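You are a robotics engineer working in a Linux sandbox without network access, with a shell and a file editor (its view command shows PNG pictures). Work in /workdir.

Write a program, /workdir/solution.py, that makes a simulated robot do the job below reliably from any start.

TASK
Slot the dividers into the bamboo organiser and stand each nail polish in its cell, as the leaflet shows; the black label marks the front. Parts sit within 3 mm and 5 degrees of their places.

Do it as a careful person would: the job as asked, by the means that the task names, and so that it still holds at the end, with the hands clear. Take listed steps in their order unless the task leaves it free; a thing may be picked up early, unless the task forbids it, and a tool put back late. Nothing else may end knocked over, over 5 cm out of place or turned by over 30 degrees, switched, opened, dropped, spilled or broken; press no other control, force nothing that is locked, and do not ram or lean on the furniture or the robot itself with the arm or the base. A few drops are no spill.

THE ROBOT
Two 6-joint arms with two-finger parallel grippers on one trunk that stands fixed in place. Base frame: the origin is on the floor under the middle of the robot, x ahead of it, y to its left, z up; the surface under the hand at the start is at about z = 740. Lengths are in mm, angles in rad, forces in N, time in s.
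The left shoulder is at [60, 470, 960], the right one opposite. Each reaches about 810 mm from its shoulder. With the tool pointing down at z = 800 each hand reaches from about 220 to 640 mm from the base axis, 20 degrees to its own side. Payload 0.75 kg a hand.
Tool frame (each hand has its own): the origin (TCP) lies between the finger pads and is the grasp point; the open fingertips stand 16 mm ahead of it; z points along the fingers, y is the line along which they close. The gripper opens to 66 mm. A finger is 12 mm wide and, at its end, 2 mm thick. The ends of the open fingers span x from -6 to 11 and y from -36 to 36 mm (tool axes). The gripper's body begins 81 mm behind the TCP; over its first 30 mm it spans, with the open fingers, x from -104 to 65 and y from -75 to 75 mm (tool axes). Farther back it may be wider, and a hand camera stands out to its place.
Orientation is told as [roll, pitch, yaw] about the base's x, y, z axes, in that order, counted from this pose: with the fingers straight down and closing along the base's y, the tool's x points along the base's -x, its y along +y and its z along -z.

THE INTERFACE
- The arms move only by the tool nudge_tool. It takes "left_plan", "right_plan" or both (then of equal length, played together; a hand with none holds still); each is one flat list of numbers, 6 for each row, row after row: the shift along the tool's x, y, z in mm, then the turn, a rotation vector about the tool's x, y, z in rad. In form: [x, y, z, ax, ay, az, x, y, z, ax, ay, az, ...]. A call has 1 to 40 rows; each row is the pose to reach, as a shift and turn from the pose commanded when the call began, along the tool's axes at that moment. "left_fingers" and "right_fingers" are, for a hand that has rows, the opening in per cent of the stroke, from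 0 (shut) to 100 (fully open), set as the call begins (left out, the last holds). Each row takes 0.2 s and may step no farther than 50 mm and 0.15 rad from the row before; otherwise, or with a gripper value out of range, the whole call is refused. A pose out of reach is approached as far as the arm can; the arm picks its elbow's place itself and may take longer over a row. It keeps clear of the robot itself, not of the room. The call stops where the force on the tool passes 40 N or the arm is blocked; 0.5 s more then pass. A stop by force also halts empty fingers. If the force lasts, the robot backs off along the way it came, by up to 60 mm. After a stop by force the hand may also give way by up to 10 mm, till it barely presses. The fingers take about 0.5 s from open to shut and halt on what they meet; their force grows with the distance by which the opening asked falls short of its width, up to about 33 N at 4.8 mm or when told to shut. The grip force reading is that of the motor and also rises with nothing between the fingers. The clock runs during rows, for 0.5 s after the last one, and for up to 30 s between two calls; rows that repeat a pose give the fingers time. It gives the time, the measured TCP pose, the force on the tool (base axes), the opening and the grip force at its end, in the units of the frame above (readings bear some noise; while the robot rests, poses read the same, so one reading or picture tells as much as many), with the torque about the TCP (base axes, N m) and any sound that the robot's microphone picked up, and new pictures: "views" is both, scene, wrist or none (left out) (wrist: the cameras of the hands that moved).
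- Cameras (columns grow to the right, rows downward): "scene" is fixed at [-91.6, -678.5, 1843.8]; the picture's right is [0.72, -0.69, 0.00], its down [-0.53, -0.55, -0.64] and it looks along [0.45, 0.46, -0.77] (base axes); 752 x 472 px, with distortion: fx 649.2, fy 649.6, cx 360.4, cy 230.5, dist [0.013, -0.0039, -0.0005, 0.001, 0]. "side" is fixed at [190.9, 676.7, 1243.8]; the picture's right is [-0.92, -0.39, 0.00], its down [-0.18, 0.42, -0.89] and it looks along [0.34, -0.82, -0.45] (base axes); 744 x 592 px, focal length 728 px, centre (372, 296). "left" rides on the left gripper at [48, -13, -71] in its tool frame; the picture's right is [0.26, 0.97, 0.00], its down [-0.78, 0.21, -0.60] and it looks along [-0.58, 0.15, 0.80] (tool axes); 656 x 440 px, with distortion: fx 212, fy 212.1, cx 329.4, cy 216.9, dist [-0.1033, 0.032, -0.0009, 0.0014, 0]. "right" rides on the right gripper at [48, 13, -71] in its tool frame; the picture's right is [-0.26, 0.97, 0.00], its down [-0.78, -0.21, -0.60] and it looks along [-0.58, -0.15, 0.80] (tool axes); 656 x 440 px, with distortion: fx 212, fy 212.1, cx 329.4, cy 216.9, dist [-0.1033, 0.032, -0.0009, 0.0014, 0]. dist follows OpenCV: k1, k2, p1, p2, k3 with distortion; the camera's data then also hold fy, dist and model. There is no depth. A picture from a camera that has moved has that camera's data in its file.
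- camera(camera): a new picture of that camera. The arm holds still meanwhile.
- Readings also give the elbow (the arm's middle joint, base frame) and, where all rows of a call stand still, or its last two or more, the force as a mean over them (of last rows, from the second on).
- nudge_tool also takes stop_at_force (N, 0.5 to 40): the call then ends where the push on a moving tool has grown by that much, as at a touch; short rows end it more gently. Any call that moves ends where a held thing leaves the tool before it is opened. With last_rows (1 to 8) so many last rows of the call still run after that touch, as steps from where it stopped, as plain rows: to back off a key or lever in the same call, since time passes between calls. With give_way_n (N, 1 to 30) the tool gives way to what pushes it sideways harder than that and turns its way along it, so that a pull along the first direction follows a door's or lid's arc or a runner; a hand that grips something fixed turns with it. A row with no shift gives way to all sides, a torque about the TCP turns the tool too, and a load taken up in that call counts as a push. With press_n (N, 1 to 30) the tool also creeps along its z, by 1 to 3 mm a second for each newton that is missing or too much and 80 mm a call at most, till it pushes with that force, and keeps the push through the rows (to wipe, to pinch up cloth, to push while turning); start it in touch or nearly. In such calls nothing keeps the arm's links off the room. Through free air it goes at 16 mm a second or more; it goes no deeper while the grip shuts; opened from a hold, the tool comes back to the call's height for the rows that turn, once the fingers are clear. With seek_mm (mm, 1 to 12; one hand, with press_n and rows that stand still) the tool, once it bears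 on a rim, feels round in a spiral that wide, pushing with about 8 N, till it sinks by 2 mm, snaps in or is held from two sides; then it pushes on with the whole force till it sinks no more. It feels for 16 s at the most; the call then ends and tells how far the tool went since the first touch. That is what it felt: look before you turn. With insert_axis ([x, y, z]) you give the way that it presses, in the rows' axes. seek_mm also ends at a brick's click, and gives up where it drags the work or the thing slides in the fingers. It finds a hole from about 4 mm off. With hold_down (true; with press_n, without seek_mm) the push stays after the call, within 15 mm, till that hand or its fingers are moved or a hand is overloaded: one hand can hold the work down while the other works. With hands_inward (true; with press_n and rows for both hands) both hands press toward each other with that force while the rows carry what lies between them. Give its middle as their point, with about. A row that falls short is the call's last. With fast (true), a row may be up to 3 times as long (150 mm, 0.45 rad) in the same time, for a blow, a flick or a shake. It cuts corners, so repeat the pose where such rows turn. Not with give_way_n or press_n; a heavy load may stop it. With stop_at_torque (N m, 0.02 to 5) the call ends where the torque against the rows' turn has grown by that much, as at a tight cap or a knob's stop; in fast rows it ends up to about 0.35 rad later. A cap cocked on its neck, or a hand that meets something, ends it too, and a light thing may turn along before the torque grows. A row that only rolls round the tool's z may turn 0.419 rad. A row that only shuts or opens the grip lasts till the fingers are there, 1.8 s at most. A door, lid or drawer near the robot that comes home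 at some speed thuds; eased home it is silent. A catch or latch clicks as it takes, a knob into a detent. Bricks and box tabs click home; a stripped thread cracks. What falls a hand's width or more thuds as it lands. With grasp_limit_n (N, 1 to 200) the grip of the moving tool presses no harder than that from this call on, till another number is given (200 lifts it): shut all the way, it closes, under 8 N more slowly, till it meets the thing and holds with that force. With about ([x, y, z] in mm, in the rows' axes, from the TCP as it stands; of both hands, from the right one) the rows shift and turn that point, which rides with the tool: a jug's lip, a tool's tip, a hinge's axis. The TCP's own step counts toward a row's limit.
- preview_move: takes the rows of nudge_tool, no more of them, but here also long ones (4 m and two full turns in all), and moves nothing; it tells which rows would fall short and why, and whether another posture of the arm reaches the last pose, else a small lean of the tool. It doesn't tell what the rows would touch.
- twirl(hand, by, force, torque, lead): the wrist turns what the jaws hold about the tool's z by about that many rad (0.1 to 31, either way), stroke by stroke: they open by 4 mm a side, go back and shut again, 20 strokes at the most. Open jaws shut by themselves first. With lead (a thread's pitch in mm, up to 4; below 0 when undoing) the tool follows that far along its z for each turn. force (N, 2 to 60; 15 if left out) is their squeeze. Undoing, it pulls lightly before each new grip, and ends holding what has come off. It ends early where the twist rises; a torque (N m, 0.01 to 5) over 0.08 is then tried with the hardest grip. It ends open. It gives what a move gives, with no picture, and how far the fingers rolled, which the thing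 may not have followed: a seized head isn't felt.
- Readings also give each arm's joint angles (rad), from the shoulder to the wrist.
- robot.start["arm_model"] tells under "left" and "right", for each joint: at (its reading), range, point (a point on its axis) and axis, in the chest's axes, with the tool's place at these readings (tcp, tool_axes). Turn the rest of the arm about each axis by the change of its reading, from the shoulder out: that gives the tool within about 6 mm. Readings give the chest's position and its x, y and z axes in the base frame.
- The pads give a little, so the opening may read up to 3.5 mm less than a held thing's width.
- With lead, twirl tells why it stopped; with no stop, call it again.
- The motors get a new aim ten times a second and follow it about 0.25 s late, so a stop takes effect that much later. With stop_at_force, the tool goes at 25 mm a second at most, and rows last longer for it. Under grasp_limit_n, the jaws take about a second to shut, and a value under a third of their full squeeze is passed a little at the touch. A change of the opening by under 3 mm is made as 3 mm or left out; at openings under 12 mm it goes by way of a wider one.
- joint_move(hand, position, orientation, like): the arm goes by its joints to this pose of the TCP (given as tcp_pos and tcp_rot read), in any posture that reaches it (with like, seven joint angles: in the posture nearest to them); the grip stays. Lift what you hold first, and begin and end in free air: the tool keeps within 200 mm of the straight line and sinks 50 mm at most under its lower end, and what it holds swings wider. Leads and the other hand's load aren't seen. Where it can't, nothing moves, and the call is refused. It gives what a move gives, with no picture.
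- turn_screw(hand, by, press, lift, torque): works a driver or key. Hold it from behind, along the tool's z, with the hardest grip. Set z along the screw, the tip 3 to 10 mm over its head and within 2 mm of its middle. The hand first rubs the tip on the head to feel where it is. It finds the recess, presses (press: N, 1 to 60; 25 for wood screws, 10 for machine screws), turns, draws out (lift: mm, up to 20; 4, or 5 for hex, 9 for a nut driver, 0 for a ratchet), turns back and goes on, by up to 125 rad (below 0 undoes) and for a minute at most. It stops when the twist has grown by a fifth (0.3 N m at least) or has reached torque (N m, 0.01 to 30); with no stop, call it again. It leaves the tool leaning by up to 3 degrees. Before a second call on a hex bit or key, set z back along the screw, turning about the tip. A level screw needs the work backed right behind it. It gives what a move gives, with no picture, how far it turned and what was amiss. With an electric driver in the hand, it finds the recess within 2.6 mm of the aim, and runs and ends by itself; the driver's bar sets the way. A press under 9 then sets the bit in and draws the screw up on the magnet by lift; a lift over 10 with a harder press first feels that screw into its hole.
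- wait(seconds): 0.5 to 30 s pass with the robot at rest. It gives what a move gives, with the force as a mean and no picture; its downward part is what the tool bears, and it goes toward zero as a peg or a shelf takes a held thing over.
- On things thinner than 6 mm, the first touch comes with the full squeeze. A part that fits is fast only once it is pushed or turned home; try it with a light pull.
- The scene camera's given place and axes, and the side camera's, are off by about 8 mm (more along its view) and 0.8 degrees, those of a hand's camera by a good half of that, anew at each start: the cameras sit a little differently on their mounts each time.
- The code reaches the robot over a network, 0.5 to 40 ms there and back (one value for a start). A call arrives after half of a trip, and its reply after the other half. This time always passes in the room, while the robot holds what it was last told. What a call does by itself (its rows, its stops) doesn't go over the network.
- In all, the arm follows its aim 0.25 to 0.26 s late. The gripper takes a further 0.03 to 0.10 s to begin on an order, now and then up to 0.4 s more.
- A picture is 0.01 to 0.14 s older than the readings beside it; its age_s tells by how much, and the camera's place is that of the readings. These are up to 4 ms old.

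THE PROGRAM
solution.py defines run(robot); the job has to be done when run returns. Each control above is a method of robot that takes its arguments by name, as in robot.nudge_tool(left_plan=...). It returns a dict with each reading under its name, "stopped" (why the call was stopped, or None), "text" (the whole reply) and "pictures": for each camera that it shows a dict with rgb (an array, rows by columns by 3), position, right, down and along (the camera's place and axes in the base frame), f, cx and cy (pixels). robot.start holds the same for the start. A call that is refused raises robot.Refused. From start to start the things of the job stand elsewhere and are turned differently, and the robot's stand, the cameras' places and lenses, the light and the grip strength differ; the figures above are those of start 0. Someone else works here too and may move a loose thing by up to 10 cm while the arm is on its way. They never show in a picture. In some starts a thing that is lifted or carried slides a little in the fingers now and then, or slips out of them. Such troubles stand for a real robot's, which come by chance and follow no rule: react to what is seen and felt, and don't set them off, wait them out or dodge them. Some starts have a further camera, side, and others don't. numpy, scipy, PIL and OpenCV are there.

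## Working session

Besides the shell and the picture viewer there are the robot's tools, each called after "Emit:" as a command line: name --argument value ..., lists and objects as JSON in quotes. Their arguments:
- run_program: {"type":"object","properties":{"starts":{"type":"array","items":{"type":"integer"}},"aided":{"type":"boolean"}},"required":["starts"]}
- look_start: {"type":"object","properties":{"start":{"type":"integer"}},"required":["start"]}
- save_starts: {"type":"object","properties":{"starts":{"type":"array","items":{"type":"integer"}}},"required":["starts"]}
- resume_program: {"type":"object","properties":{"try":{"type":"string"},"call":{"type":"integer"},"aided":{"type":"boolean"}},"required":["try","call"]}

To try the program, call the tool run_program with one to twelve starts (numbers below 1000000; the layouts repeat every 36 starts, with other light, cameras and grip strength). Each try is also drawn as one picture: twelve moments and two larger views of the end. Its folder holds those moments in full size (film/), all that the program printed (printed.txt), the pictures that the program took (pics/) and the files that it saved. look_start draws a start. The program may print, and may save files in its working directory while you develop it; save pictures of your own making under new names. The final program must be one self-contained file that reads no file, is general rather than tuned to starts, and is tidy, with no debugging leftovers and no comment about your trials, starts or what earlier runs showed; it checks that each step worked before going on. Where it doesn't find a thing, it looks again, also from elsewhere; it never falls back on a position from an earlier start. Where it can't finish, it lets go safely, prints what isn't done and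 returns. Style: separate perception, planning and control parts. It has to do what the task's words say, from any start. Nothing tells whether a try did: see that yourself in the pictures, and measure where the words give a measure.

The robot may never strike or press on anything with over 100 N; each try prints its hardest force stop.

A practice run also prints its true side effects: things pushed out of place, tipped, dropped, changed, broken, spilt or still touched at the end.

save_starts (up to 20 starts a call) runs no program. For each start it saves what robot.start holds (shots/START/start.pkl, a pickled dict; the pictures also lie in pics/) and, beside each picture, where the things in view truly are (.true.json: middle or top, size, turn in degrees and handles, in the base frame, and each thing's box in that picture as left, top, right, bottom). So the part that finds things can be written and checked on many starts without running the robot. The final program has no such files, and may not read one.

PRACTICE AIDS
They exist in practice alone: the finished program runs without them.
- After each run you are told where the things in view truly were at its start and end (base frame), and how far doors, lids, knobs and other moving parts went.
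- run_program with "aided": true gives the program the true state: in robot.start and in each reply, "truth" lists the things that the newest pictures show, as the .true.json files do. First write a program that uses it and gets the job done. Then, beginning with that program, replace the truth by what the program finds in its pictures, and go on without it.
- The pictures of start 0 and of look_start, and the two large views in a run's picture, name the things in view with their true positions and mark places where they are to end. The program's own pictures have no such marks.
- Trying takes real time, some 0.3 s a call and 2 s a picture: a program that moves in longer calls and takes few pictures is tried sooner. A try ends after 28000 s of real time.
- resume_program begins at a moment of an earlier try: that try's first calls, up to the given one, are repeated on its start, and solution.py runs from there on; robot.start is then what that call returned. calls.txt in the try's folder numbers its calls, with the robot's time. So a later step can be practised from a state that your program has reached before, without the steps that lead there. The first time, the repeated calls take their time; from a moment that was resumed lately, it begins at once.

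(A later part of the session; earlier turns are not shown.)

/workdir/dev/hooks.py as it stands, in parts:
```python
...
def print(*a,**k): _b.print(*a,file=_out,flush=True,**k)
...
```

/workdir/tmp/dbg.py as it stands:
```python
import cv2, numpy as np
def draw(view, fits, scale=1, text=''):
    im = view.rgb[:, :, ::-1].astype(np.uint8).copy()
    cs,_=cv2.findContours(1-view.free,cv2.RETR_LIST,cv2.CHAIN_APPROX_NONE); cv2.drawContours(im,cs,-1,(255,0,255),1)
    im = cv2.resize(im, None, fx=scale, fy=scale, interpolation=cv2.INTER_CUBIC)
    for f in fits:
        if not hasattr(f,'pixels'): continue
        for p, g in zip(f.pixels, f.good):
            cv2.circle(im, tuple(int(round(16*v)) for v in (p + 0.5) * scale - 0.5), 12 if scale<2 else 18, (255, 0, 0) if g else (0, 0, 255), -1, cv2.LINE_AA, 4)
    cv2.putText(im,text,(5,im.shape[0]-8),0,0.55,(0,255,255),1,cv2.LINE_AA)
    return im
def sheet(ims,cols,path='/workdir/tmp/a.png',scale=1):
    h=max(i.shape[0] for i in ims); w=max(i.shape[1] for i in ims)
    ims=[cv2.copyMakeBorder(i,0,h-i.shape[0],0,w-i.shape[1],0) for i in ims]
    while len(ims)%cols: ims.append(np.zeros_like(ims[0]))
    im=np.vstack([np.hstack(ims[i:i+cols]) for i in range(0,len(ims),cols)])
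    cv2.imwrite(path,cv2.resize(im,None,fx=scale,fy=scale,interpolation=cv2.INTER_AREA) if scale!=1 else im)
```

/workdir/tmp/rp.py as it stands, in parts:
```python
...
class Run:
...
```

View /workdir/tmp/a.png

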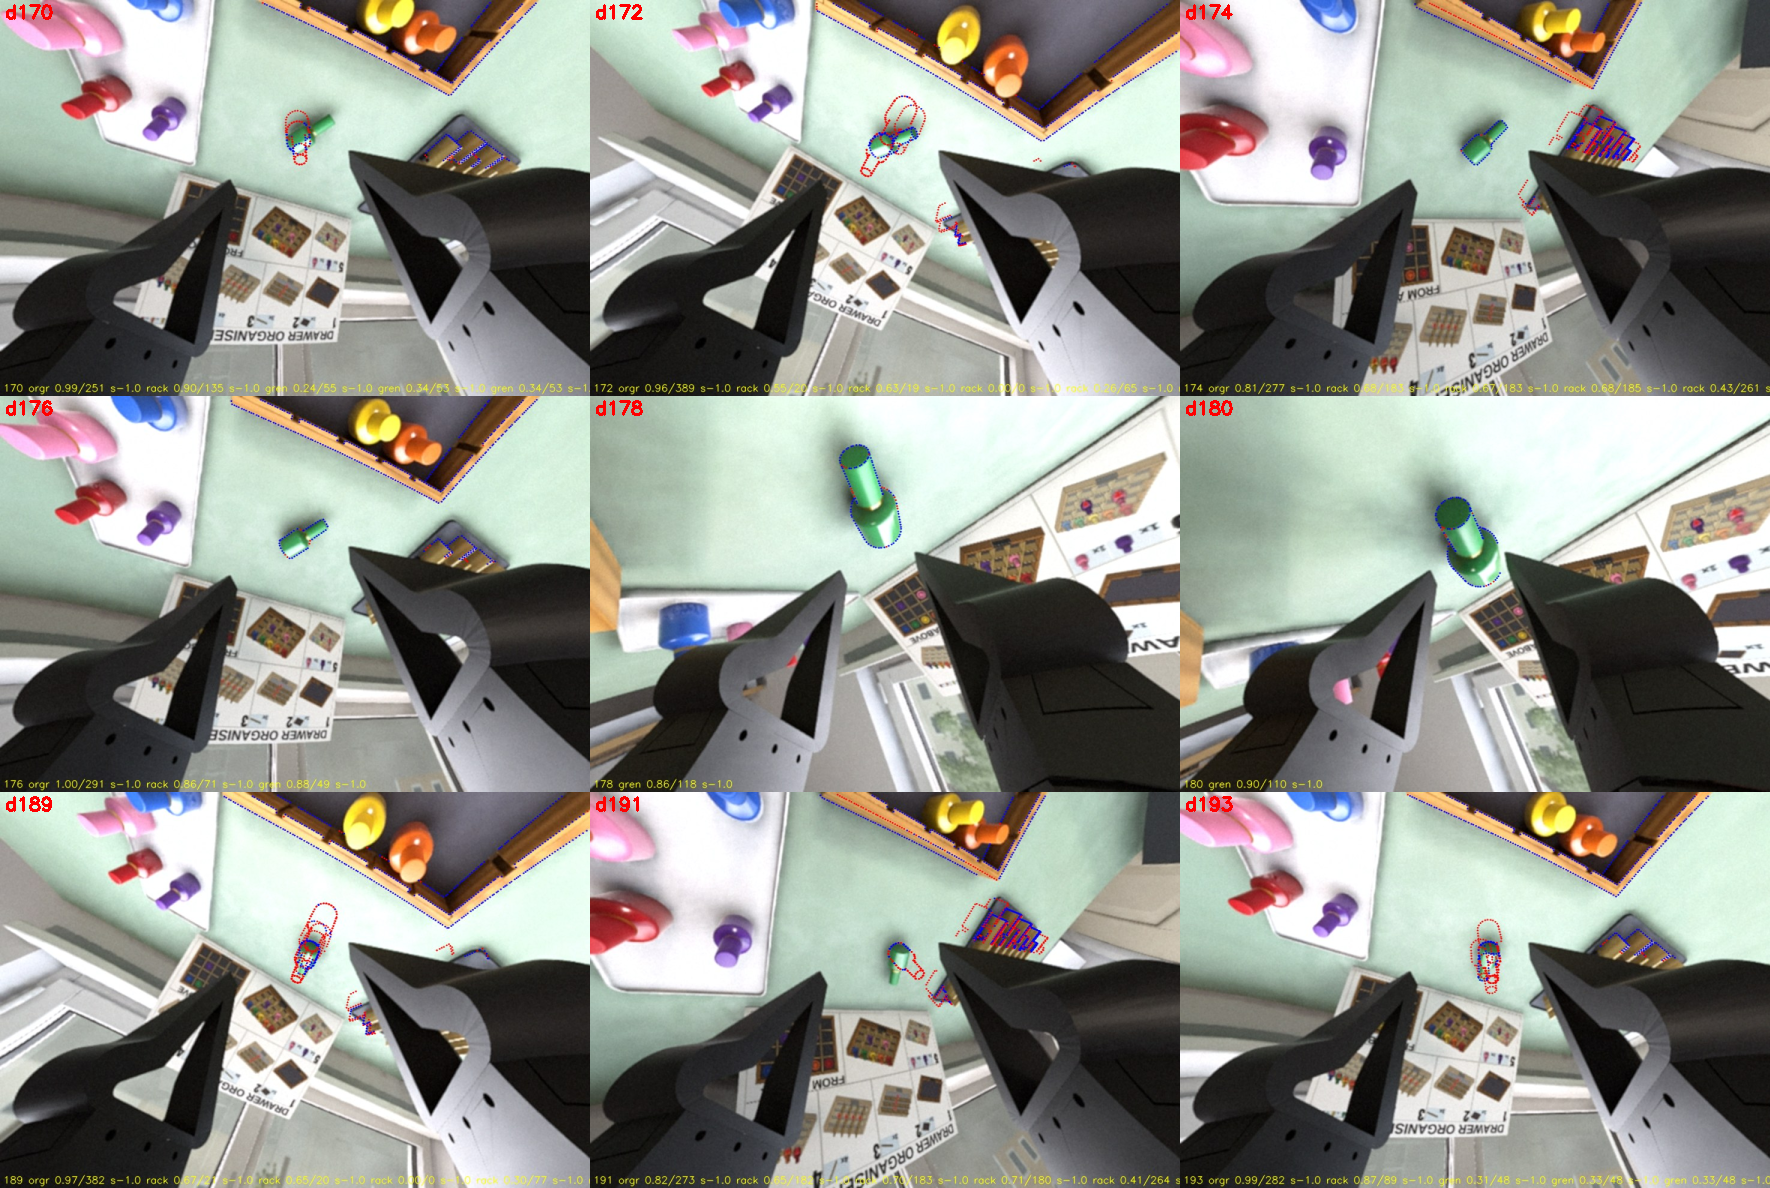

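```bash
cd /workdir/tmp && cat > t63.py <<'EOF'
from rp import *
R=Run(sys.argv[1])
for n in range(int(sys.argv[2]),int(sys.argv[3])+1):
    k,kw,o=R.d['log'][n-1]
    if k=='camera': continue
    s=sys.argv[4] if len(sys.argv)>4 else 'right'
    print(n,k,len(kw.get(s+'_plan',[]))//6,kw.get(s+'_fingers'),o['time'],o[s+'_tcp_pos'],o[s+'_tcp_rot'],o[s+'_gripper_width'],o[s+'_grasp_force'],o[s+'_ft_force'],o['stopped'], [l for l in o['text'].split('\n') if 'heard' in l])
EOF
python t63.py 038_start127 177 185; python t63.py 037_start127 251 257; python t63.py 037_start136 280 285;  python t63.py 037_start114 117 121 left; python t63.py 037_start114 196 200 left
```

```text
177 nudge_tool 30 62.0 344.0 [515.2, -61.4, 827.6] [0.286, -0.661, -0.663] 40.9 0.2 [2.1, 1.2, 4.1] None []
179 nudge_tool 8 None 346.2 [519.0, -55.6, 789.8] [0.305, -0.682, -0.7] 40.9 0.1 [-8.2, -12.0, 4.9] None []
181 nudge_tool 5 None 347.8 [520.4, -51.8, 773.3] [0.309, -0.68, -0.708] 40.9 0.1 [-10.2, -13.4, 5.7] None []
182 nudge_tool 4 None 349.1 [522.1, -49.0, 763.4] [0.314, -0.679, -0.708] 40.9 0.1 [-10.2, -13.7, 5.1] None []
183 nudge_tool 4 0.0 350.5 [522.7, -47.4, 763.4] [0.323, -0.676, -0.71] 17.4 32.2 [-5.2, -5.1, 3.0] None []
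184 nudge_tool 40 None 355.5 [521.4, -45.3, 894.3] [0.311, -0.672, -0.697] 0.0 18.6 [-6.4, -9.3, -1.4] stopped in row 8 (right hand): the held thing left the tool; the commanded pose is now the measured one []
185 nudge_tool 4 21.21212121212121 357.4 [521.4, -45.1, 894.6] [0.312, -0.672, -0.698] 13.9 0.0 [-5.3, -8.9, -1.1] None []
251 nudge_tool 8 None 482.9 [530.6, -265.5, 847.7] [-0.021, -0.367, 1.047] 44.4 0.0 [2.1, 0.9, 4.2] None []
253 nudge_tool 6 None 484.8 [528.7, -263.7, 826.5] [-0.016, -0.366, 1.045] 44.4 0.1 [2.8, 0.6, 4.0] None []
254 nudge_tool 4 None 486.2 [527.9, -264.5, 815.4] [-0.012, -0.37, 1.053] 44.4 0.0 [1.2, 1.2, 4.9] None []
255 nudge_tool 4 0.0 487.5 [528.0, -265.0, 815.1] [-0.014, -0.368, 1.052] 17.1 32.1 [1.2, 0.5, 6.8] None []
256 nudge_tool 24 None 490.1 [525.9, -258.4, 909.1] [-0.014, -0.368, 1.054] 0.0 23.6 [1.4, 1.0, 0.8] stopped in row 8 (right hand): the held thing left the tool; the commanded pose is now the measured one ['heard: thud']
257 nudge_tool 4 21.21212121212121 491.6 [525.8, -258.4, 909.0] [-0.014, -0.368, 1.054] 13.9 0.0 [1.0, -0.1, 0.1] None []
281 nudge_tool 5 None 516.8 [514.8, -285.7, 826.5] [-0.007, -0.382, 0.84] 44.4 0.1 [2.2, 0.6, 5.1] None []
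282 nudge_tool 4 None 518.1 [515.0, -286.9, 815.4] [-0.008, -0.381, 0.84] 44.4 0.0 [2.2, -0.2, 5.4] None []
283 nudge_tool 4 0.0 519.7 [514.3, -287.0, 814.6] [-0.01, -0.384, 0.845] 17.4 21.0 [3.5, 2.0, 5.7] None []
284 nudge_tool 22 None 521.7 [512.5, -288.2, 898.1] [-0.014, -0.382, 0.848] 0.0 16.5 [3.5, 0.6, 0.9] stopped in row 5 (right hand): the held thing left the tool; the commanded pose is now the measured one []
285 nudge_tool 4 21.21212121212121 523.2 [512.5, -288.3, 897.9] [-0.014, -0.38, 0.848] 14.1 0.1 [3.9, 1.0, 1.0] None []
117 nudge_tool 5 None 224.1 [538.0, 167.9, 780.3] [0.031, -0.173, -0.035] 18.7 0.1 [2.4, -2.0, 4.1] None []
118 nudge_tool 4 None 225.5 [536.7, 168.8, 768.4] [0.033, -0.162, -0.037] 18.7 0.1 [-2.2, 1.7, 4.6] None []
119 nudge_tool 4 0.0 226.8 [537.6, 168.2, 768.4] [0.028, -0.168, -0.037] 3.9 33.0 [4.5, -4.7, 7.7] None []
120 nudge_tool 9 None 229.4 [539.5, 169.1, 828.8] [0.028, -0.166, -0.037] 0.0 25.9 [7.0, -5.2, 0.4] stopped in row 9 (left hand): the held thing left the tool; the commanded pose is now the measured one []
121 nudge_tool 4 21.21212121212121 231.3 [539.7, 168.9, 828.6] [0.028, -0.168, -0.037] 14.0 0.0 [6.2, -4.6, 0.9] None []
196 nudge_tool 5 None 372.1 [542.1, 300.8, 779.2] [0.028, -0.164, -0.03] 18.7 0.0 [-1.6, 0.3, 4.1] None []
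197 nudge_tool 4 None 373.5 [542.1, 300.7, 770.0] [0.028, -0.164, -0.035] 18.7 0.2 [-2.2, 0.9, 4.6] None []
198 nudge_tool 4 0.0 374.8 [542.9, 299.4, 769.9] [0.021, -0.168, -0.036] 3.9 33.4 [3.3, -1.9, 6.9] None []
199 nudge_tool 9 None 377.2 [543.3, 298.9, 831.9] [0.018, -0.168, -0.035] 0.0 25.8 [1.4, -0.3, 0.0] stopped in row 8 (left hand): the held thing left the tool; the commanded pose is now the measured one []
200 nudge_tool 4 21.21212121212121 378.7 [543.2, 298.9, 831.8] [0.018, -0.168, -0.035] 14.0 0.1 [1.8, -0.2, 1.2] None []
```

```bash
cd /workdir && echo '{}' > dev/opts.json && cp -r src tmp/src_038
```

```text
(no output)
```

Emit:
run_program --starts '[160,161,162,163,164,165,170,172,175,179,180,181]'

```text
start 160: the program ran to its end; ended at 739 s after 409 calls; force stops 0; side effects: none; picture: runs/039_start160/film.png
truly, at the start (base frame, mm): long divider middle [605.0, 328.0, 765.0], turned 2.0 degrees; long divider middle [608.0, 262.0, 765.0], turned 2.0 degrees; long divider middle [611.0, 196.0, 765.0], turned 2.0 degrees; short divider middle [604.0, 361.0, 765.0], turned 2.0 degrees; short divider middle [607.0, 295.0, 765.0], turned 2.0 degrees; short divider middle [609.0, 229.0, 765.0], turned 2.0 degrees; short divider middle [612.0, 163.0, 765.0], turned 2.0 degrees; nail polish bottle middle [642.0, -337.0, 784.0], turned -90.0 degrees; nail polish bottle middle [578.0, -263.0, 784.0], turned -90.0 degrees; nail polish bottle middle [514.0, -337.0, 784.0], turned -90.0 degrees; nail polish bottle middle [706.0, -263.0, 784.0], turned -90.0 degrees; nail polish bottle middle [514.0, -263.0, 784.0], turned -90.0 degrees; nail polish bottle middle [578.0, -337.0, 784.0], turned -90.0 degrees; nail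 polish bottle middle [642.0, -263.0, 784.0], turned -90.0 degrees; bamboo organiser middle [590.0, -40.0, 763.0], turned -90.0 degrees; white tray middle [610.0, -300.0, 745.0], turned -90.0 degrees
truly, at the end (base frame, mm): long divider middle [537.0, -36.0, 766.0], turned -90.0 degrees; long divider middle [588.0, -35.0, 766.0], turned -90.0 degrees; long divider middle [639.0, -35.0, 766.0], turned -90.0 degrees; short divider middle [589.0, -112.0, 766.0], turned 1.0 degrees; short divider middle [588.0, -61.0, 766.0], turned 1.0 degrees; short divider middle [588.0, -10.0, 766.0], turned 1.0 degrees; short divider middle [588.0, 41.0, 766.0], turned 1.0 degrees; nail polish bottle middle [663.0, 65.0, 785.0], turned -89.0 degrees; nail polish bottle middle [663.0, 16.0, 785.0], turned -90.0 degrees; nail polish bottle middle [663.0, -34.0, 785.0], turned -90.0 degrees; nail polish bottle middle [663.0, -86.0, 785.0], turned -90.0 degrees; nail polish bottle middle [664.0, -136.0, 785.0], turned -90.0 degrees; nail polish bottle middle [561.0, 15.0, 785.0], turned -90.0 degrees; nail polish bottle middle [561.0, -86.0, 785.0], turned -89.0 degrees; white tray middle [610.0, -300.0, 745.0], turned -90.0 degrees; divider tray middle [608.0, 262.0, 749.0], turned -88.0 degrees
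calls 409 looks 145 real 864 cpu 72

start 161: the program ran to its end; ended at 699 s after 400 calls; force stops 0; side effects: none; picture: runs/039_start161/film.png
truly, at the start (base frame, mm): long divider middle [555.0, 271.0, 765.0], turned -1.0 degrees; long divider middle [554.0, 205.0, 765.0], turned -1.0 degrees; long divider middle [553.0, 139.0, 765.0], turned -1.0 degrees; short divider middle [556.0, 304.0, 765.0], turned -1.0 degrees; short divider middle [555.0, 238.0, 765.0], turned -1.0 degrees; short divider middle [554.0, 172.0, 765.0], turned -1.0 degrees; short divider middle [553.0, 106.0, 765.0], turned -1.0 degrees; nail polish bottle middle [592.0, -387.0, 784.0], turned -90.0 degrees; nail polish bottle middle [528.0, -313.0, 784.0], turned -90.0 degrees; nail polish bottle middle [464.0, -387.0, 784.0], turned -90.0 degrees; nail polish bottle middle [656.0, -313.0, 784.0], turned -90.0 degrees; nail polish bottle middle [464.0, -313.0, 784.0], turned -90.0 degrees; nail polish bottle middle [528.0, -387.0, 784.0], turned -90.0 degrees; nail polish bottle middle [592.0, -313.0, 784.0], turned -90.0 degrees; bamboo organiser middle [540.0, -90.0, 763.0], turned -90.0 degrees; white tray middle [560.0, -350.0, 745.0], turned -90.0 degrees
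truly, at the end (base frame, mm): long divider middle [484.0, -92.0, 766.0], turned -89.0 degrees; long divider middle [536.0, -91.0, 766.0], turned -89.0 degrees; long divider middle [587.0, -91.0, 766.0], turned -89.0 degrees; short divider middle [537.0, -168.0, 766.0], turned 1.0 degrees; short divider middle [536.0, -116.0, 766.0], turned 1.0 degrees; short divider middle [535.0, -66.0, 766.0], turned 1.0 degrees; short divider middle [535.0, -15.0, 766.0], turned 1.0 degrees; nail polish bottle middle [612.0, 11.0, 785.0], turned -94.0 degrees; nail polish bottle middle [611.0, -40.0, 785.0], turned -90.0 degrees; nail polish bottle middle [612.0, -91.0, 785.0], turned -90.0 degrees; nail polish bottle middle [613.0, -141.0, 785.0], turned -89.0 degrees; nail polish bottle middle [613.0, -192.0, 785.0], turned -90.0 degrees; nail polish bottle middle [510.0, -41.0, 785.0], turned -90.0 degrees; nail polish bottle middle [510.0, -142.0, 785.0], turned -91.0 degrees; white tray middle [560.0, -350.0, 745.0], turned -90.0 degrees; divider tray middle [554.0, 206.0, 749.0], turned -91.0 degrees
calls 400 looks 143 real 826 cpu 61

start 162: the program ran to its end; ended at 804 s after 472 calls; force stops 0; side effects: none; picture: runs/039_start162/film.png
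truly, at the start (base frame, mm): long divider middle [564.0, 381.0, 765.0], turned -4.0 degrees; long divider middle [559.0, 315.0, 765.0], turned -4.0 degrees; long divider middle [554.0, 249.0, 765.0], turned -4.0 degrees; short divider middle [566.0, 414.0, 765.0], turned -4.0 degrees; short divider middle [562.0, 348.0, 765.0], turned -4.0 degrees; short divider middle [557.0, 282.0, 765.0], turned -4.0 degrees; short divider middle [552.0, 216.0, 765.0], turned -4.0 degrees; nail polish bottle middle [592.0, -287.0, 784.0], turned -90.0 degrees; nail polish bottle middle [528.0, -213.0, 784.0], turned -90.0 degrees; nail polish bottle middle [464.0, -287.0, 784.0], turned -90.0 degrees; nail polish bottle middle [656.0, -213.0, 784.0], turned -90.0 degrees; nail polish bottle middle [464.0, -213.0, 784.0], turned -90.0 degrees; nail polish bottle middle [528.0, -287.0, 784.0], turned -90.0 degrees; nail polish bottle middle [592.0, -213.0, 784.0], turned -90.0 degrees; divider tray middle [559.0, 315.0, 749.0], turned -94.0 degrees; bamboo organiser middle [540.0, 10.0, 763.0], turned -90.0 degrees
truly, at the end (base frame, mm): long divider middle [485.0, 8.0, 766.0], turned -90.0 degrees; long divider middle [537.0, 8.0, 766.0], turned -90.0 degrees; long divider middle [587.0, 9.0, 766.0], turned -90.0 degrees; short divider middle [537.0, -68.0, 766.0], turned 0.0 degrees; short divider middle [536.0, -17.0, 766.0], turned 0.0 degrees; short divider middle [536.0, 34.0, 766.0], turned 0.0 degrees; short divider middle [536.0, 85.0, 766.0], turned 0.0 degrees; nail polish bottle middle [612.0, 110.0, 785.0], turned -90.0 degrees; nail polish bottle middle [613.0, 58.0, 785.0], turned -90.0 degrees; nail polish bottle middle [613.0, 8.0, 785.0], turned -91.0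 degrees; nail polish bottle middle [612.0, -43.0, 785.0], turned -90.0 degrees; nail polish bottle middle [612.0, -93.0, 785.0], turned -90.0 degrees; nail polish bottle middle [511.0, 60.0, 785.0], turned -90.0 degrees; nail polish bottle middle [511.0, -43.0, 785.0], turned -90.0 degrees; divider tray middle [559.0, 315.0, 749.0], turned -94.0 degrees; white tray middle [560.0, -250.0, 745.0], turned -90.0 degrees
[81] TROUBLE long divider 4 does not find its second groove
[309] TROUBLE the orange bottle is not in the middle of its cell
calls 472 looks 164 real 942 cpu 75

start 163: the program ran to its end; ended at 707 s after 403 calls; force stops 0; side effects: none; picture: runs/039_start163/film.png
truly, at the start (base frame, mm): long divider middle [558.0, 338.0, 765.0], turned -2.0 degrees; long divider middle [557.0, 272.0, 765.0], turned -2.0 degrees; long divider middle [555.0, 206.0, 765.0], turned -2.0 degrees; short divider middle [559.0, 371.0, 765.0], turned -2.0 degrees; short divider middle [558.0, 305.0, 765.0], turned -2.0 degrees; short divider middle [556.0, 239.0, 765.0], turned -2.0 degrees; short divider middle [554.0, 173.0, 765.0], turned -2.0 degrees; nail polish bottle middle [592.0, -337.0, 784.0], turned -90.0 degrees; nail polish bottle middle [528.0, -263.0, 784.0], turned -90.0 degrees; nail polish bottle middle [464.0, -337.0, 784.0], turned -90.0 degrees; nail polish bottle middle [656.0, -263.0, 784.0], turned -90.0 degrees; nail polish bottle middle [464.0, -263.0, 784.0], turned -90.0 degrees; nail polish bottle middle [528.0, -337.0, 784.0], turned -90.0 degrees; nail polish bottle middle [592.0, -263.0, 784.0], turned -90.0 degrees; divider tray middle [557.0, 272.0, 749.0], turned -92.0 degrees; bamboo organiser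 middle [540.0, -40.0, 763.0], turned -90.0 degrees
truly, at the end (base frame, mm): long divider middle [485.0, -39.0, 766.0], turned -90.0 degrees; long divider middle [536.0, -39.0, 766.0], turned -90.0 degrees; long divider middle [587.0, -38.0, 766.0], turned -90.0 degrees; short divider middle [537.0, -115.0, 766.0], turned 0.0 degrees; short divider middle [537.0, -64.0, 766.0], turned 0.0 degrees; short divider middle [536.0, -13.0, 766.0], turned 0.0 degrees; short divider middle [535.0, 38.0, 766.0], turned 0.0 degrees; nail polish bottle middle [611.0, 64.0, 785.0], turned -90.0 degrees; nail polish bottle middle [612.0, 13.0, 785.0], turned -90.0 degrees; nail polish bottle middle [611.0, -38.0, 785.0], turned -90.0 degrees; nail polish bottle middle [612.0, -90.0, 785.0], turned -90.0 degrees; nail polish bottle middle [612.0, -141.0, 785.0], turned -90.0 degrees; nail polish bottle middle [509.0, 13.0, 785.0], turned -90.0 degrees; nail polish bottle middle [511.0, -89.0, 785.0], turned -90.0 degrees; white tray middle [560.0, -300.0, 745.0], turned -90.0 degrees; divider tray middle [557.0, 272.0, 749.0], turned -92.0 degrees
calls 403 looks 143 real 812 cpu 62

start 164: the program ran to its end; ended at 733 s after 429 calls; force stops 0; side effects: none; picture: runs/039_start164/film.png
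truly, at the start (base frame, mm): long divider middle [552.0, 371.0, 765.0], turned -1.0 degrees; long divider middle [551.0, 305.0, 765.0], turned -1.0 degrees; long divider middle [551.0, 239.0, 765.0], turned -1.0 degrees; short divider middle [553.0, 404.0, 765.0], turned -1.0 degrees; short divider middle [552.0, 338.0, 765.0], turned -1.0 degrees; short divider middle [551.0, 272.0, 765.0], turned -1.0 degrees; short divider middle [550.0, 206.0, 765.0], turned -1.0 degrees; nail polish bottle middle [592.0, -287.0, 784.0], turned -90.0 degrees; nail polish bottle middle [528.0, -213.0, 784.0], turned -90.0 degrees; nail polish bottle middle [464.0, -287.0, 784.0], turned -90.0 degrees; nail polish bottle middle [656.0, -213.0, 784.0], turned -90.0 degrees; nail polish bottle middle [464.0, -213.0, 784.0], turned -90.0 degrees; nail polish bottle middle [528.0, -287.0, 784.0], turned -90.0 degrees; nail polish bottle middle [592.0, -213.0, 784.0], turned -90.0 degrees; divider tray middle [551.0, 305.0, 749.0], turned -91.0 degrees; bamboo organiser middle [540.0, 10.0, 763.0], turned -90.0 degrees
truly, at the end (base frame, mm): long divider middle [484.0, 10.0, 766.0], turned -89.0 degrees; long divider middle [535.0, 10.0, 766.0], turned -89.0 degrees; long divider middle [587.0, 11.0, 766.0], turned -89.0 degrees; short divider middle [537.0, -66.0, 766.0], turned 1.0 degrees; short divider middle [536.0, -15.0, 766.0], turned 1.0 degrees; short divider middle [535.0, 36.0, 766.0], turned 1.0 degrees; short divider middle [535.0, 87.0, 766.0], turned 1.0 degrees; nail polish bottle middle [610.0, 112.0, 785.0], turned -90.0 degrees; nail polish bottle middle [610.0, 62.0, 785.0], turned -89.0 degrees; nail polish bottle middle [612.0, 11.0, 785.0], turned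 -92.0 degrees; nail polish bottle middle [612.0, -41.0, 785.0], turned -89.0 degrees; nail polish bottle middle [612.0, -91.0, 785.0], turned -89.0 degrees; nail polish bottle middle [510.0, 62.0, 785.0], turned -89.0 degrees; nail polish bottle middle [511.0, -40.0, 785.0], turned -90.0 degrees; divider tray middle [551.0, 304.0, 749.0], turned -91.0 degrees; white tray middle [560.0, -250.0, 745.0], turned -90.0 degrees
[269] TROUBLE the orange bottle is not in the middle of its cell
calls 429 looks 152 real 855 cpu 62

start 165: the program ran to its end; ended at 829 s after 470 calls; force stops 0; side effects: none; picture: runs/039_start165/film.png
truly, at the start (base frame, mm): long divider middle [560.0, 325.0, 765.0], turned 1.0 degrees; long divider middle [561.0, 259.0, 765.0], turned 1.0 degrees; long divider middle [563.0, 193.0, 765.0], turned 1.0 degrees; short divider middle [560.0, 358.0, 765.0], turned 1.0 degrees; short divider middle [561.0, 292.0, 765.0], turned 1.0 degrees; short divider middle [562.0, 226.0, 765.0], turned 1.0 degrees; short divider middle [563.0, 160.0, 765.0], turned 1.0 degrees; nail polish bottle middle [592.0, -337.0, 784.0], turned -90.0 degrees; nail polish bottle middle [528.0, -263.0, 784.0], turned -90.0 degrees; nail polish bottle middle [464.0, -337.0, 784.0], turned -90.0 degrees; nail polish bottle middle [656.0, -263.0, 784.0], turned -90.0 degrees; nail polish bottle middle [464.0, -263.0, 784.0], turned -90.0 degrees; nail polish bottle middle [528.0, -337.0, 784.0], turned -90.0 degrees; nail polish bottle middle [592.0, -263.0, 784.0], turned -90.0 degrees; bamboo organiser middle [540.0, -40.0, 763.0], turned -90.0 degrees
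truly, at the end (base frame, mm): long divider middle [485.0, -38.0, 766.0], turned -90.0 degrees; long divider middle [536.0, -38.0, 766.0], turned -90.0 degrees; long divider middle [587.0, -38.0, 766.0], turned -90.0 degrees; short divider middle [536.0, -114.0, 766.0], turned 0.0 degrees; short divider middle [535.0, -63.0, 766.0], turned 0.0 degrees; short divider middle [535.0, -12.0, 766.0], turned 0.0 degrees; short divider middle [535.0, 39.0, 766.0], turned 0.0 degrees; nail polish bottle middle [612.0, 62.0, 785.0], turned -89.0 degrees; nail polish bottle middle [612.0, 13.0, 785.0], turned -94.0 degrees; nail polish bottle middle [612.0, -39.0, 785.0], turned -89.0 degrees; nail polish bottle middle [612.0, -89.0, 785.0], turned -89.0 degrees; nail polish bottle middle [611.0, -140.0, 785.0], turned -90.0 degrees; nail polish bottle middle [510.0, 12.0, 785.0], turned -87.0 degrees; nail polish bottle middle [509.0, -88.0, 785.0], turned -89.0 degrees; white tray middle [560.0, -300.0, 745.0], turned -90.0 degrees; divider tray middle [561.0, 259.0, 749.0], turned -89.0 degrees
[260] TROUBLE the red bottle is not in the middle of its cell
[300] TROUBLE the orange bottle slipped out of the fingers
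calls 470 looks 163 real 970 cpu 82

start 170: the program ran to its end; ended at 812 s after 470 calls; force stops 0; side effects: none; picture: runs/039_start170/film.png
truly, at the start (base frame, mm): long divider middle [548.0, 223.0, 765.0], turned 2.0 degrees; long divider middle [550.0, 157.0, 765.0], turned 2.0 degrees; long divider middle [553.0, 91.0, 765.0], turned 2.0 degrees; short divider middle [546.0, 256.0, 765.0], turned 2.0 degrees; short divider middle [549.0, 190.0, 765.0], turned 2.0 degrees; short divider middle [551.0, 124.0, 765.0], turned 2.0 degrees; short divider middle [554.0, 58.0, 765.0], turned 2.0 degrees; nail polish bottle middle [592.0, -437.0, 784.0], turned -90.0 degrees; nail polish bottle middle [528.0, -363.0, 784.0], turned -90.0 degrees; nail polish bottle middle [464.0, -437.0, 784.0], turned -90.0 degrees; nail polish bottle middle [656.0, -363.0, 784.0], turned -90.0 degrees; nail polish bottle middle [464.0, -363.0, 784.0], turned -90.0 degrees; nail polish bottle middle [528.0, -437.0, 784.0], turned -90.0 degrees; nail polish bottle middle [592.0, -363.0, 784.0], turned -90.0 degrees; bamboo organiser middle [540.0, -140.0, 763.0], turned -90.0 degrees; mirror leaflet middle [699.0, 810.0, 873.0], turned -90.0 degrees
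truly, at the end (base frame, mm): long divider middle [484.0, -139.0, 766.0], turned -89.0 degrees; long divider middle [536.0, -138.0, 766.0], turned -89.0 degrees; long divider middle [587.0, -138.0, 766.0], turned -89.0 degrees; short divider middle [537.0, -215.0, 766.0], turned 1.0 degrees; short divider middle [536.0, -164.0, 766.0], turned 1.0 degrees; short divider middle [535.0, -112.0, 766.0], turned 1.0 degrees; short divider middle [534.0, -62.0, 766.0], turned 1.0 degrees; nail polish bottle middle [610.0, -36.0, 785.0], turned -92.0 degrees; nail polish bottle middle [610.0, -87.0, 785.0], turned -89.0 degrees; nail polish bottle middle [611.0, -138.0, 785.0], turned -90.0 degrees; nail polish bottle middle [613.0, -189.0, 785.0], turned -90.0 degrees; nail polish bottle middle [613.0, -239.0, 785.0], turned -90.0 degrees; nail polish bottle middle [508.0, -88.0, 785.0], turned -89.0 degrees; nail polish bottle middle [510.0, -190.0, 785.0], turned -90.0 degrees; white tray middle [560.0, -400.0, 745.0], turned -90.0 degrees; bamboo organiser middle [536.0, -139.0, 763.0], turned -89.0 degrees
calls 470 looks 171 real 967 cpu 74

start 172: the program ran to its end; ended at 829 s after 478 calls; force stops 0; side effects: none; picture: runs/039_start172/film.png
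truly, at the start (base frame, mm): long divider middle [613.0, 370.0, 765.0], turned -4.0 degrees; long divider middle [609.0, 304.0, 765.0], turned -4.0 degrees; long divider middle [605.0, 238.0, 765.0], turned -4.0 degrees; short divider middle [616.0, 402.0, 765.0], turned -4.0 degrees; short divider middle [611.0, 337.0, 765.0], turned -4.0 degrees; short divider middle [607.0, 271.0, 765.0], turned -4.0 degrees; short divider middle [603.0, 205.0, 765.0], turned -4.0 degrees; nail polish bottle middle [642.0, -287.0, 784.0], turned -90.0 degrees; nail polish bottle middle [578.0, -213.0, 784.0], turned -90.0 degrees; nail polish bottle middle [514.0, -287.0, 784.0], turned -90.0 degrees; nail polish bottle middle [706.0, -213.0, 784.0], turned -90.0 degrees; nail polish bottle middle [514.0, -213.0, 784.0], turned -90.0 degrees; nail polish bottle middle [578.0, -287.0, 784.0], turned -90.0 degrees; nail polish bottle middle [642.0, -213.0, 784.0], turned -90.0 degrees
truly, at the end (base frame, mm): long divider middle [535.0, 7.0, 766.0], turned -89.0 degrees; long divider middle [586.0, 7.0, 766.0], turned -89.0 degrees; long divider middle [637.0, 8.0, 766.0], turned -89.0 degrees; short divider middle [587.0, -69.0, 766.0], turned 1.0 degrees; short divider middle [586.0, -18.0, 766.0], turned 1.0 degrees; short divider middle [586.0, 33.0, 766.0], turned 1.0 degrees; short divider middle [585.0, 83.0, 766.0], turned 1.0 degrees; nail polish bottle middle [662.0, 111.0, 785.0], turned -86.0 degrees; nail polish bottle middle [662.0, 58.0, 785.0], turned -89.0 degrees; nail polish bottle middle [663.0, 8.0, 785.0], turned -90.0 degrees; nail polish bottle middle [662.0, -44.0, 785.0], turned -109.0 degrees; nail polish bottle middle [664.0, -94.0, 785.0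], turned -90.0 degrees; nail polish bottle middle [561.0, 57.0, 785.0], turned -90.0 degrees; nail polish bottle middle [561.0, -44.0, 785.0], turned -90.0 degrees; divider tray middle [609.0, 304.0, 749.0], turned -94.0 degrees; white tray middle [610.0, -250.0, 745.0], turned -90.0 degrees
[242] TROUBLE the red bottle slipped out of the fingers
[341] TROUBLE the green bottle is not in the middle of its cell
[351] TROUBLE the green bottle slipped out of the fingers
calls 478 looks 168 real 969 cpu 78

start 175: the program ran to its end; ended at 822 s after 467 calls; force stops 0; side effects: none; picture: runs/039_start175/film.png
truly, at the start (base frame, mm): long divider middle [569.0, 244.0, 765.0], turned -3.0 degrees; long divider middle [565.0, 178.0, 765.0], turned -3.0 degrees; long divider middle [561.0, 113.0, 765.0], turned -3.0 degrees; short divider middle [570.0, 277.0, 765.0], turned -3.0 degrees; short divider middle [567.0, 211.0, 765.0], turned -3.0 degrees; short divider middle [563.0, 145.0, 765.0], turned -3.0 degrees; short divider middle [559.0, 80.0, 765.0], turned -3.0 degrees; nail polish bottle middle [592.0, -437.0, 784.0], turned -90.0 degrees; nail polish bottle middle [528.0, -363.0, 784.0], turned -90.0 degrees; nail polish bottle middle [464.0, -437.0, 784.0], turned -90.0 degrees; nail polish bottle middle [656.0, -363.0, 784.0], turned -90.0 degrees; nail polish bottle middle [464.0, -363.0, 784.0], turned -90.0 degrees; nail polish bottle middle [528.0, -437.0, 784.0], turned -90.0 degrees; nail polish bottle middle [592.0, -363.0, 784.0], turned -90.0 degrees; bamboo organiser middle [540.0, -140.0, 763.0], turned -90.0 degrees; white tray middle [560.0, -400.0, 745.0], turned -90.0 degrees
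truly, at the end (base frame, mm): long divider middle [487.0, -143.0, 766.0], turned -89.0 degrees; long divider middle [538.0, -142.0, 766.0], turned -89.0 degrees; long divider middle [589.0, -142.0, 766.0], turned -89.0 degrees; short divider middle [539.0, -219.0, 766.0], turned 1.0 degrees; short divider middle [538.0, -168.0, 766.0], turned 1.0 degrees; short divider middle [537.0, -117.0, 766.0], turned 1.0 degrees; short divider middle [537.0, -65.0, 766.0], turned 1.0 degrees; nail polish bottle middle [612.0, -40.0, 785.0], turned -90.0 degrees; nail polish bottle middle [613.0, -90.0, 785.0], turned -92.0 degrees; nail polish bottle middle [615.0, -141.0, 785.0], turned -92.0 degrees; nail polish bottle middle [615.0, -192.0, 785.0], turned -89.0 degrees; nail polish bottle middle [615.0, -244.0, 785.0], turned -85.0 degrees; nail polish bottle middle [512.0, -92.0, 785.0], turned -90.0 degrees; nail polish bottle middle [513.0, -192.0, 785.0], turned -90.0 degrees; white tray middle [560.0, -400.0, 745.0], turned -90.0 degrees; divider tray middle [565.0, 180.0, 749.0], turned -93.0 degrees
calls 467 looks 165 real 949 cpu 79

start 179: the program ran to its end; ended at 758 s after 431 calls; force stops 0; side effects: none; picture: runs/039_start179/film.png
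truly, at the start (base frame, mm): long divider middle [549.0, 425.0, 765.0], turned 2.0 degrees; long divider middle [551.0, 359.0, 765.0], turned 2.0 degrees; long divider middle [552.0, 293.0, 765.0], turned 2.0 degrees; short divider middle [548.0, 458.0, 765.0], turned 2.0 degrees; short divider middle [550.0, 392.0, 765.0], turned 2.0 degrees; short divider middle [551.0, 326.0, 765.0], turned 2.0 degrees; short divider middle [553.0, 260.0, 765.0], turned 2.0 degrees; nail polish bottle middle [592.0, -237.0, 784.0], turned -90.0 degrees; nail polish bottle middle [528.0, -163.0, 784.0], turned -90.0 degrees; nail polish bottle middle [464.0, -237.0, 784.0], turned -90.0 degrees; nail polish bottle middle [656.0, -163.0, 784.0], turned -90.0 degrees; nail polish bottle middle [464.0, -163.0, 784.0], turned -90.0 degrees; nail polish bottle middle [528.0, -237.0, 784.0], turned -90.0 degrees; nail polish bottle middle [592.0, -163.0, 784.0], turned -90.0 degrees; divider tray middle [551.0, 359.0, 749.0], turned -88.0 degrees; bamboo organiser middle [540.0, 60.0, 763.0], turned -90.0 degrees
truly, at the end (base frame, mm): long divider middle [484.0, 61.0, 766.0], turned -90.0 degrees; long divider middle [535.0, 62.0, 766.0], turned -90.0 degrees; long divider middle [586.0, 62.0, 766.0], turned -90.0 degrees; short divider middle [536.0, -15.0, 766.0], turned 0.0 degrees; short divider middle [535.0, 36.0, 766.0], turned 0.0 degrees; short divider middle [535.0, 87.0, 766.0], turned 0.0 degrees; short divider middle [534.0, 138.0, 766.0], turned 0.0 degrees; nail polish bottle middle [611.0, 163.0, 785.0], turned -91.0 degrees; nail polish bottle middle [610.0, 112.0, 785.0], turned -91.0 degrees; nail polish bottle middle [611.0, 61.0, 785.0], turned -91.0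 degrees; nail polish bottle middle [611.0, 10.0, 785.0], turned -90.0 degrees; nail polish bottle middle [610.0, -41.0, 785.0], turned -90.0 degrees; nail polish bottle middle [509.0, 112.0, 785.0], turned -91.0 degrees; nail polish bottle middle [508.0, 10.0, 785.0], turned -91.0 degrees; divider tray middle [551.0, 358.0, 749.0], turned -88.0 degrees; white tray middle [560.0, -200.0, 745.0], turned -90.0 degrees
[82] TROUBLE long divider 4 does not find its second groove
calls 431 looks 153 real 893 cpu 70

start 180: the program ran to its end; ended at 929 s after 516 calls; force stops 0; side effects: none; picture: runs/039_start180/film.png
truly, at the start (base frame, mm): long divider middle [565.0, 236.0, 765.0], turned 0.0 degrees; long divider middle [565.0, 170.0, 765.0], turned 0.0 degrees; long divider middle [565.0, 104.0, 765.0], turned 0.0 degrees; short divider middle [565.0, 269.0, 765.0], turned 0.0 degrees; short divider middle [565.0, 203.0, 765.0], turned 0.0 degrees; short divider middle [565.0, 137.0, 765.0], turned 0.0 degrees; short divider middle [565.0, 71.0, 765.0], turned 0.0 degrees; nail polish bottle middle [592.0, -437.0, 784.0], turned -90.0 degrees; nail polish bottle middle [528.0, -363.0, 784.0], turned -90.0 degrees; nail polish bottle middle [464.0, -437.0, 784.0], turned -90.0 degrees; nail polish bottle middle [656.0, -363.0, 784.0], turned -90.0 degrees; nail polish bottle middle [464.0, -363.0, 784.0], turned -90.0 degrees; nail polish bottle middle [528.0, -437.0, 784.0], turned -90.0 degrees; nail polish bottle middle [592.0, -363.0, 784.0], turned -90.0 degrees; bamboo organiser middle [540.0, -140.0, 763.0], turned -90.0 degrees; white tray middle [560.0, -400.0, 745.0], turned -90.0 degrees
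truly, at the end (base frame, mm): long divider middle [486.0, -140.0, 766.0], turned -90.0 degrees; long divider middle [537.0, -140.0, 766.0], turned -90.0 degrees; long divider middle [588.0, -139.0, 766.0], turned -90.0 degrees; short divider middle [537.0, -216.0, 766.0], turned 0.0 degrees; short divider middle [537.0, -165.0, 766.0], turned 0.0 degrees; short divider middle [537.0, -114.0, 766.0], turned 0.0 degrees; short divider middle [537.0, -63.0, 766.0], turned 0.0 degrees; nail polish bottle middle [613.0, -38.0, 785.0], turned -87.0 degrees; nail polish bottle middle [612.0, -88.0, 785.0], turned -94.0 degrees; nail polish bottle middle [615.0, -139.0, 785.0], turned -90.0 degrees; nail polish bottle middle [613.0, -189.0, 785.0], turned -90.0 degrees; nail polish bottle middle [614.0, -242.0, 785.0], turned -87.0 degrees; nail polish bottle middle [512.0, -88.0, 785.0], turned -86.0 degrees; nail polish bottle middle [512.0, -191.0, 785.0], turned -90.0 degrees; white tray middle [560.0, -400.0, 745.0], turned -90.0 degrees; divider tray middle [565.0, 170.0, 749.0], turned -90.0 degrees
[126] TROUBLE long divider 6 does not find its second groove
[321] TROUBLE the orange bottle slipped out of the fingers
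calls 516 looks 184 real 1120 cpu 109

start 181: the program ran to its end; ended at 787 s after 438 calls; force stops 0; side effects: none; picture: runs/039_start181/film.png
truly, at the start (base frame, mm): long divider middle [606.0, 297.0, 765.0], turned -3.0 degrees; long divider middle [603.0, 231.0, 765.0], turned -3.0 degrees; long divider middle [600.0, 165.0, 765.0], turned -3.0 degrees; short divider middle [608.0, 330.0, 765.0], turned -3.0 degrees; short divider middle [605.0, 264.0, 765.0], turned -3.0 degrees; short divider middle [601.0, 198.0, 765.0], turned -3.0 degrees; short divider middle [598.0, 133.0, 765.0], turned -3.0 degrees; nail polish bottle middle [642.0, -387.0, 784.0], turned -90.0 degrees; nail polish bottle middle [578.0, -313.0, 784.0], turned -90.0 degrees; nail polish bottle middle [514.0, -387.0, 784.0], turned -90.0 degrees; nail polish bottle middle [706.0, -313.0, 784.0], turned -90.0 degrees; nail polish bottle middle [514.0, -313.0, 784.0], turned -90.0 degrees; nail polish bottle middle [578.0, -387.0, 784.0], turned -90.0 degrees; nail polish bottle middle [642.0, -313.0, 784.0], turned -90.0 degrees
truly, at the end (base frame, mm): long divider middle [534.0, -89.0, 766.0], turned -89.0 degrees; long divider middle [584.0, -89.0, 766.0], turned -89.0 degrees; long divider middle [636.0, -88.0, 766.0], turned -89.0 degrees; short divider middle [586.0, -166.0, 766.0], turned 1.0 degrees; short divider middle [585.0, -114.0, 766.0], turned 1.0 degrees; short divider middle [585.0, -63.0, 766.0], turned 1.0 degrees; short divider middle [583.0, -13.0, 766.0], turned 1.0 degrees; nail polish bottle middle [659.0, 13.0, 785.0], turned -89.0 degrees; nail polish bottle middle [661.0, -38.0, 785.0], turned -89.0 degrees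; nail polish bottle middle [661.0, -89.0, 785.0], turned -89.0 degrees; nail polish bottle middle [661.0, -140.0, 785.0], turned -90.0 degrees; nail polish bottle middle [662.0, -190.0, 785.0], turned -90.0 degrees; nail polish bottle middle [557.0, -38.0, 785.0], turned -90.0 degrees; nail polish bottle middle [559.0, -139.0, 785.0], turned -89.0 degrees; white tray middle [610.0, -350.0, 745.0], turned -90.0 degrees; divider tray middle [603.0, 231.0, 749.0], turned -93.0 degrees
[362] TROUBLE the pink bottle is not in the middle of its cell
calls 438 looks 154 real 917 cpu 86
```

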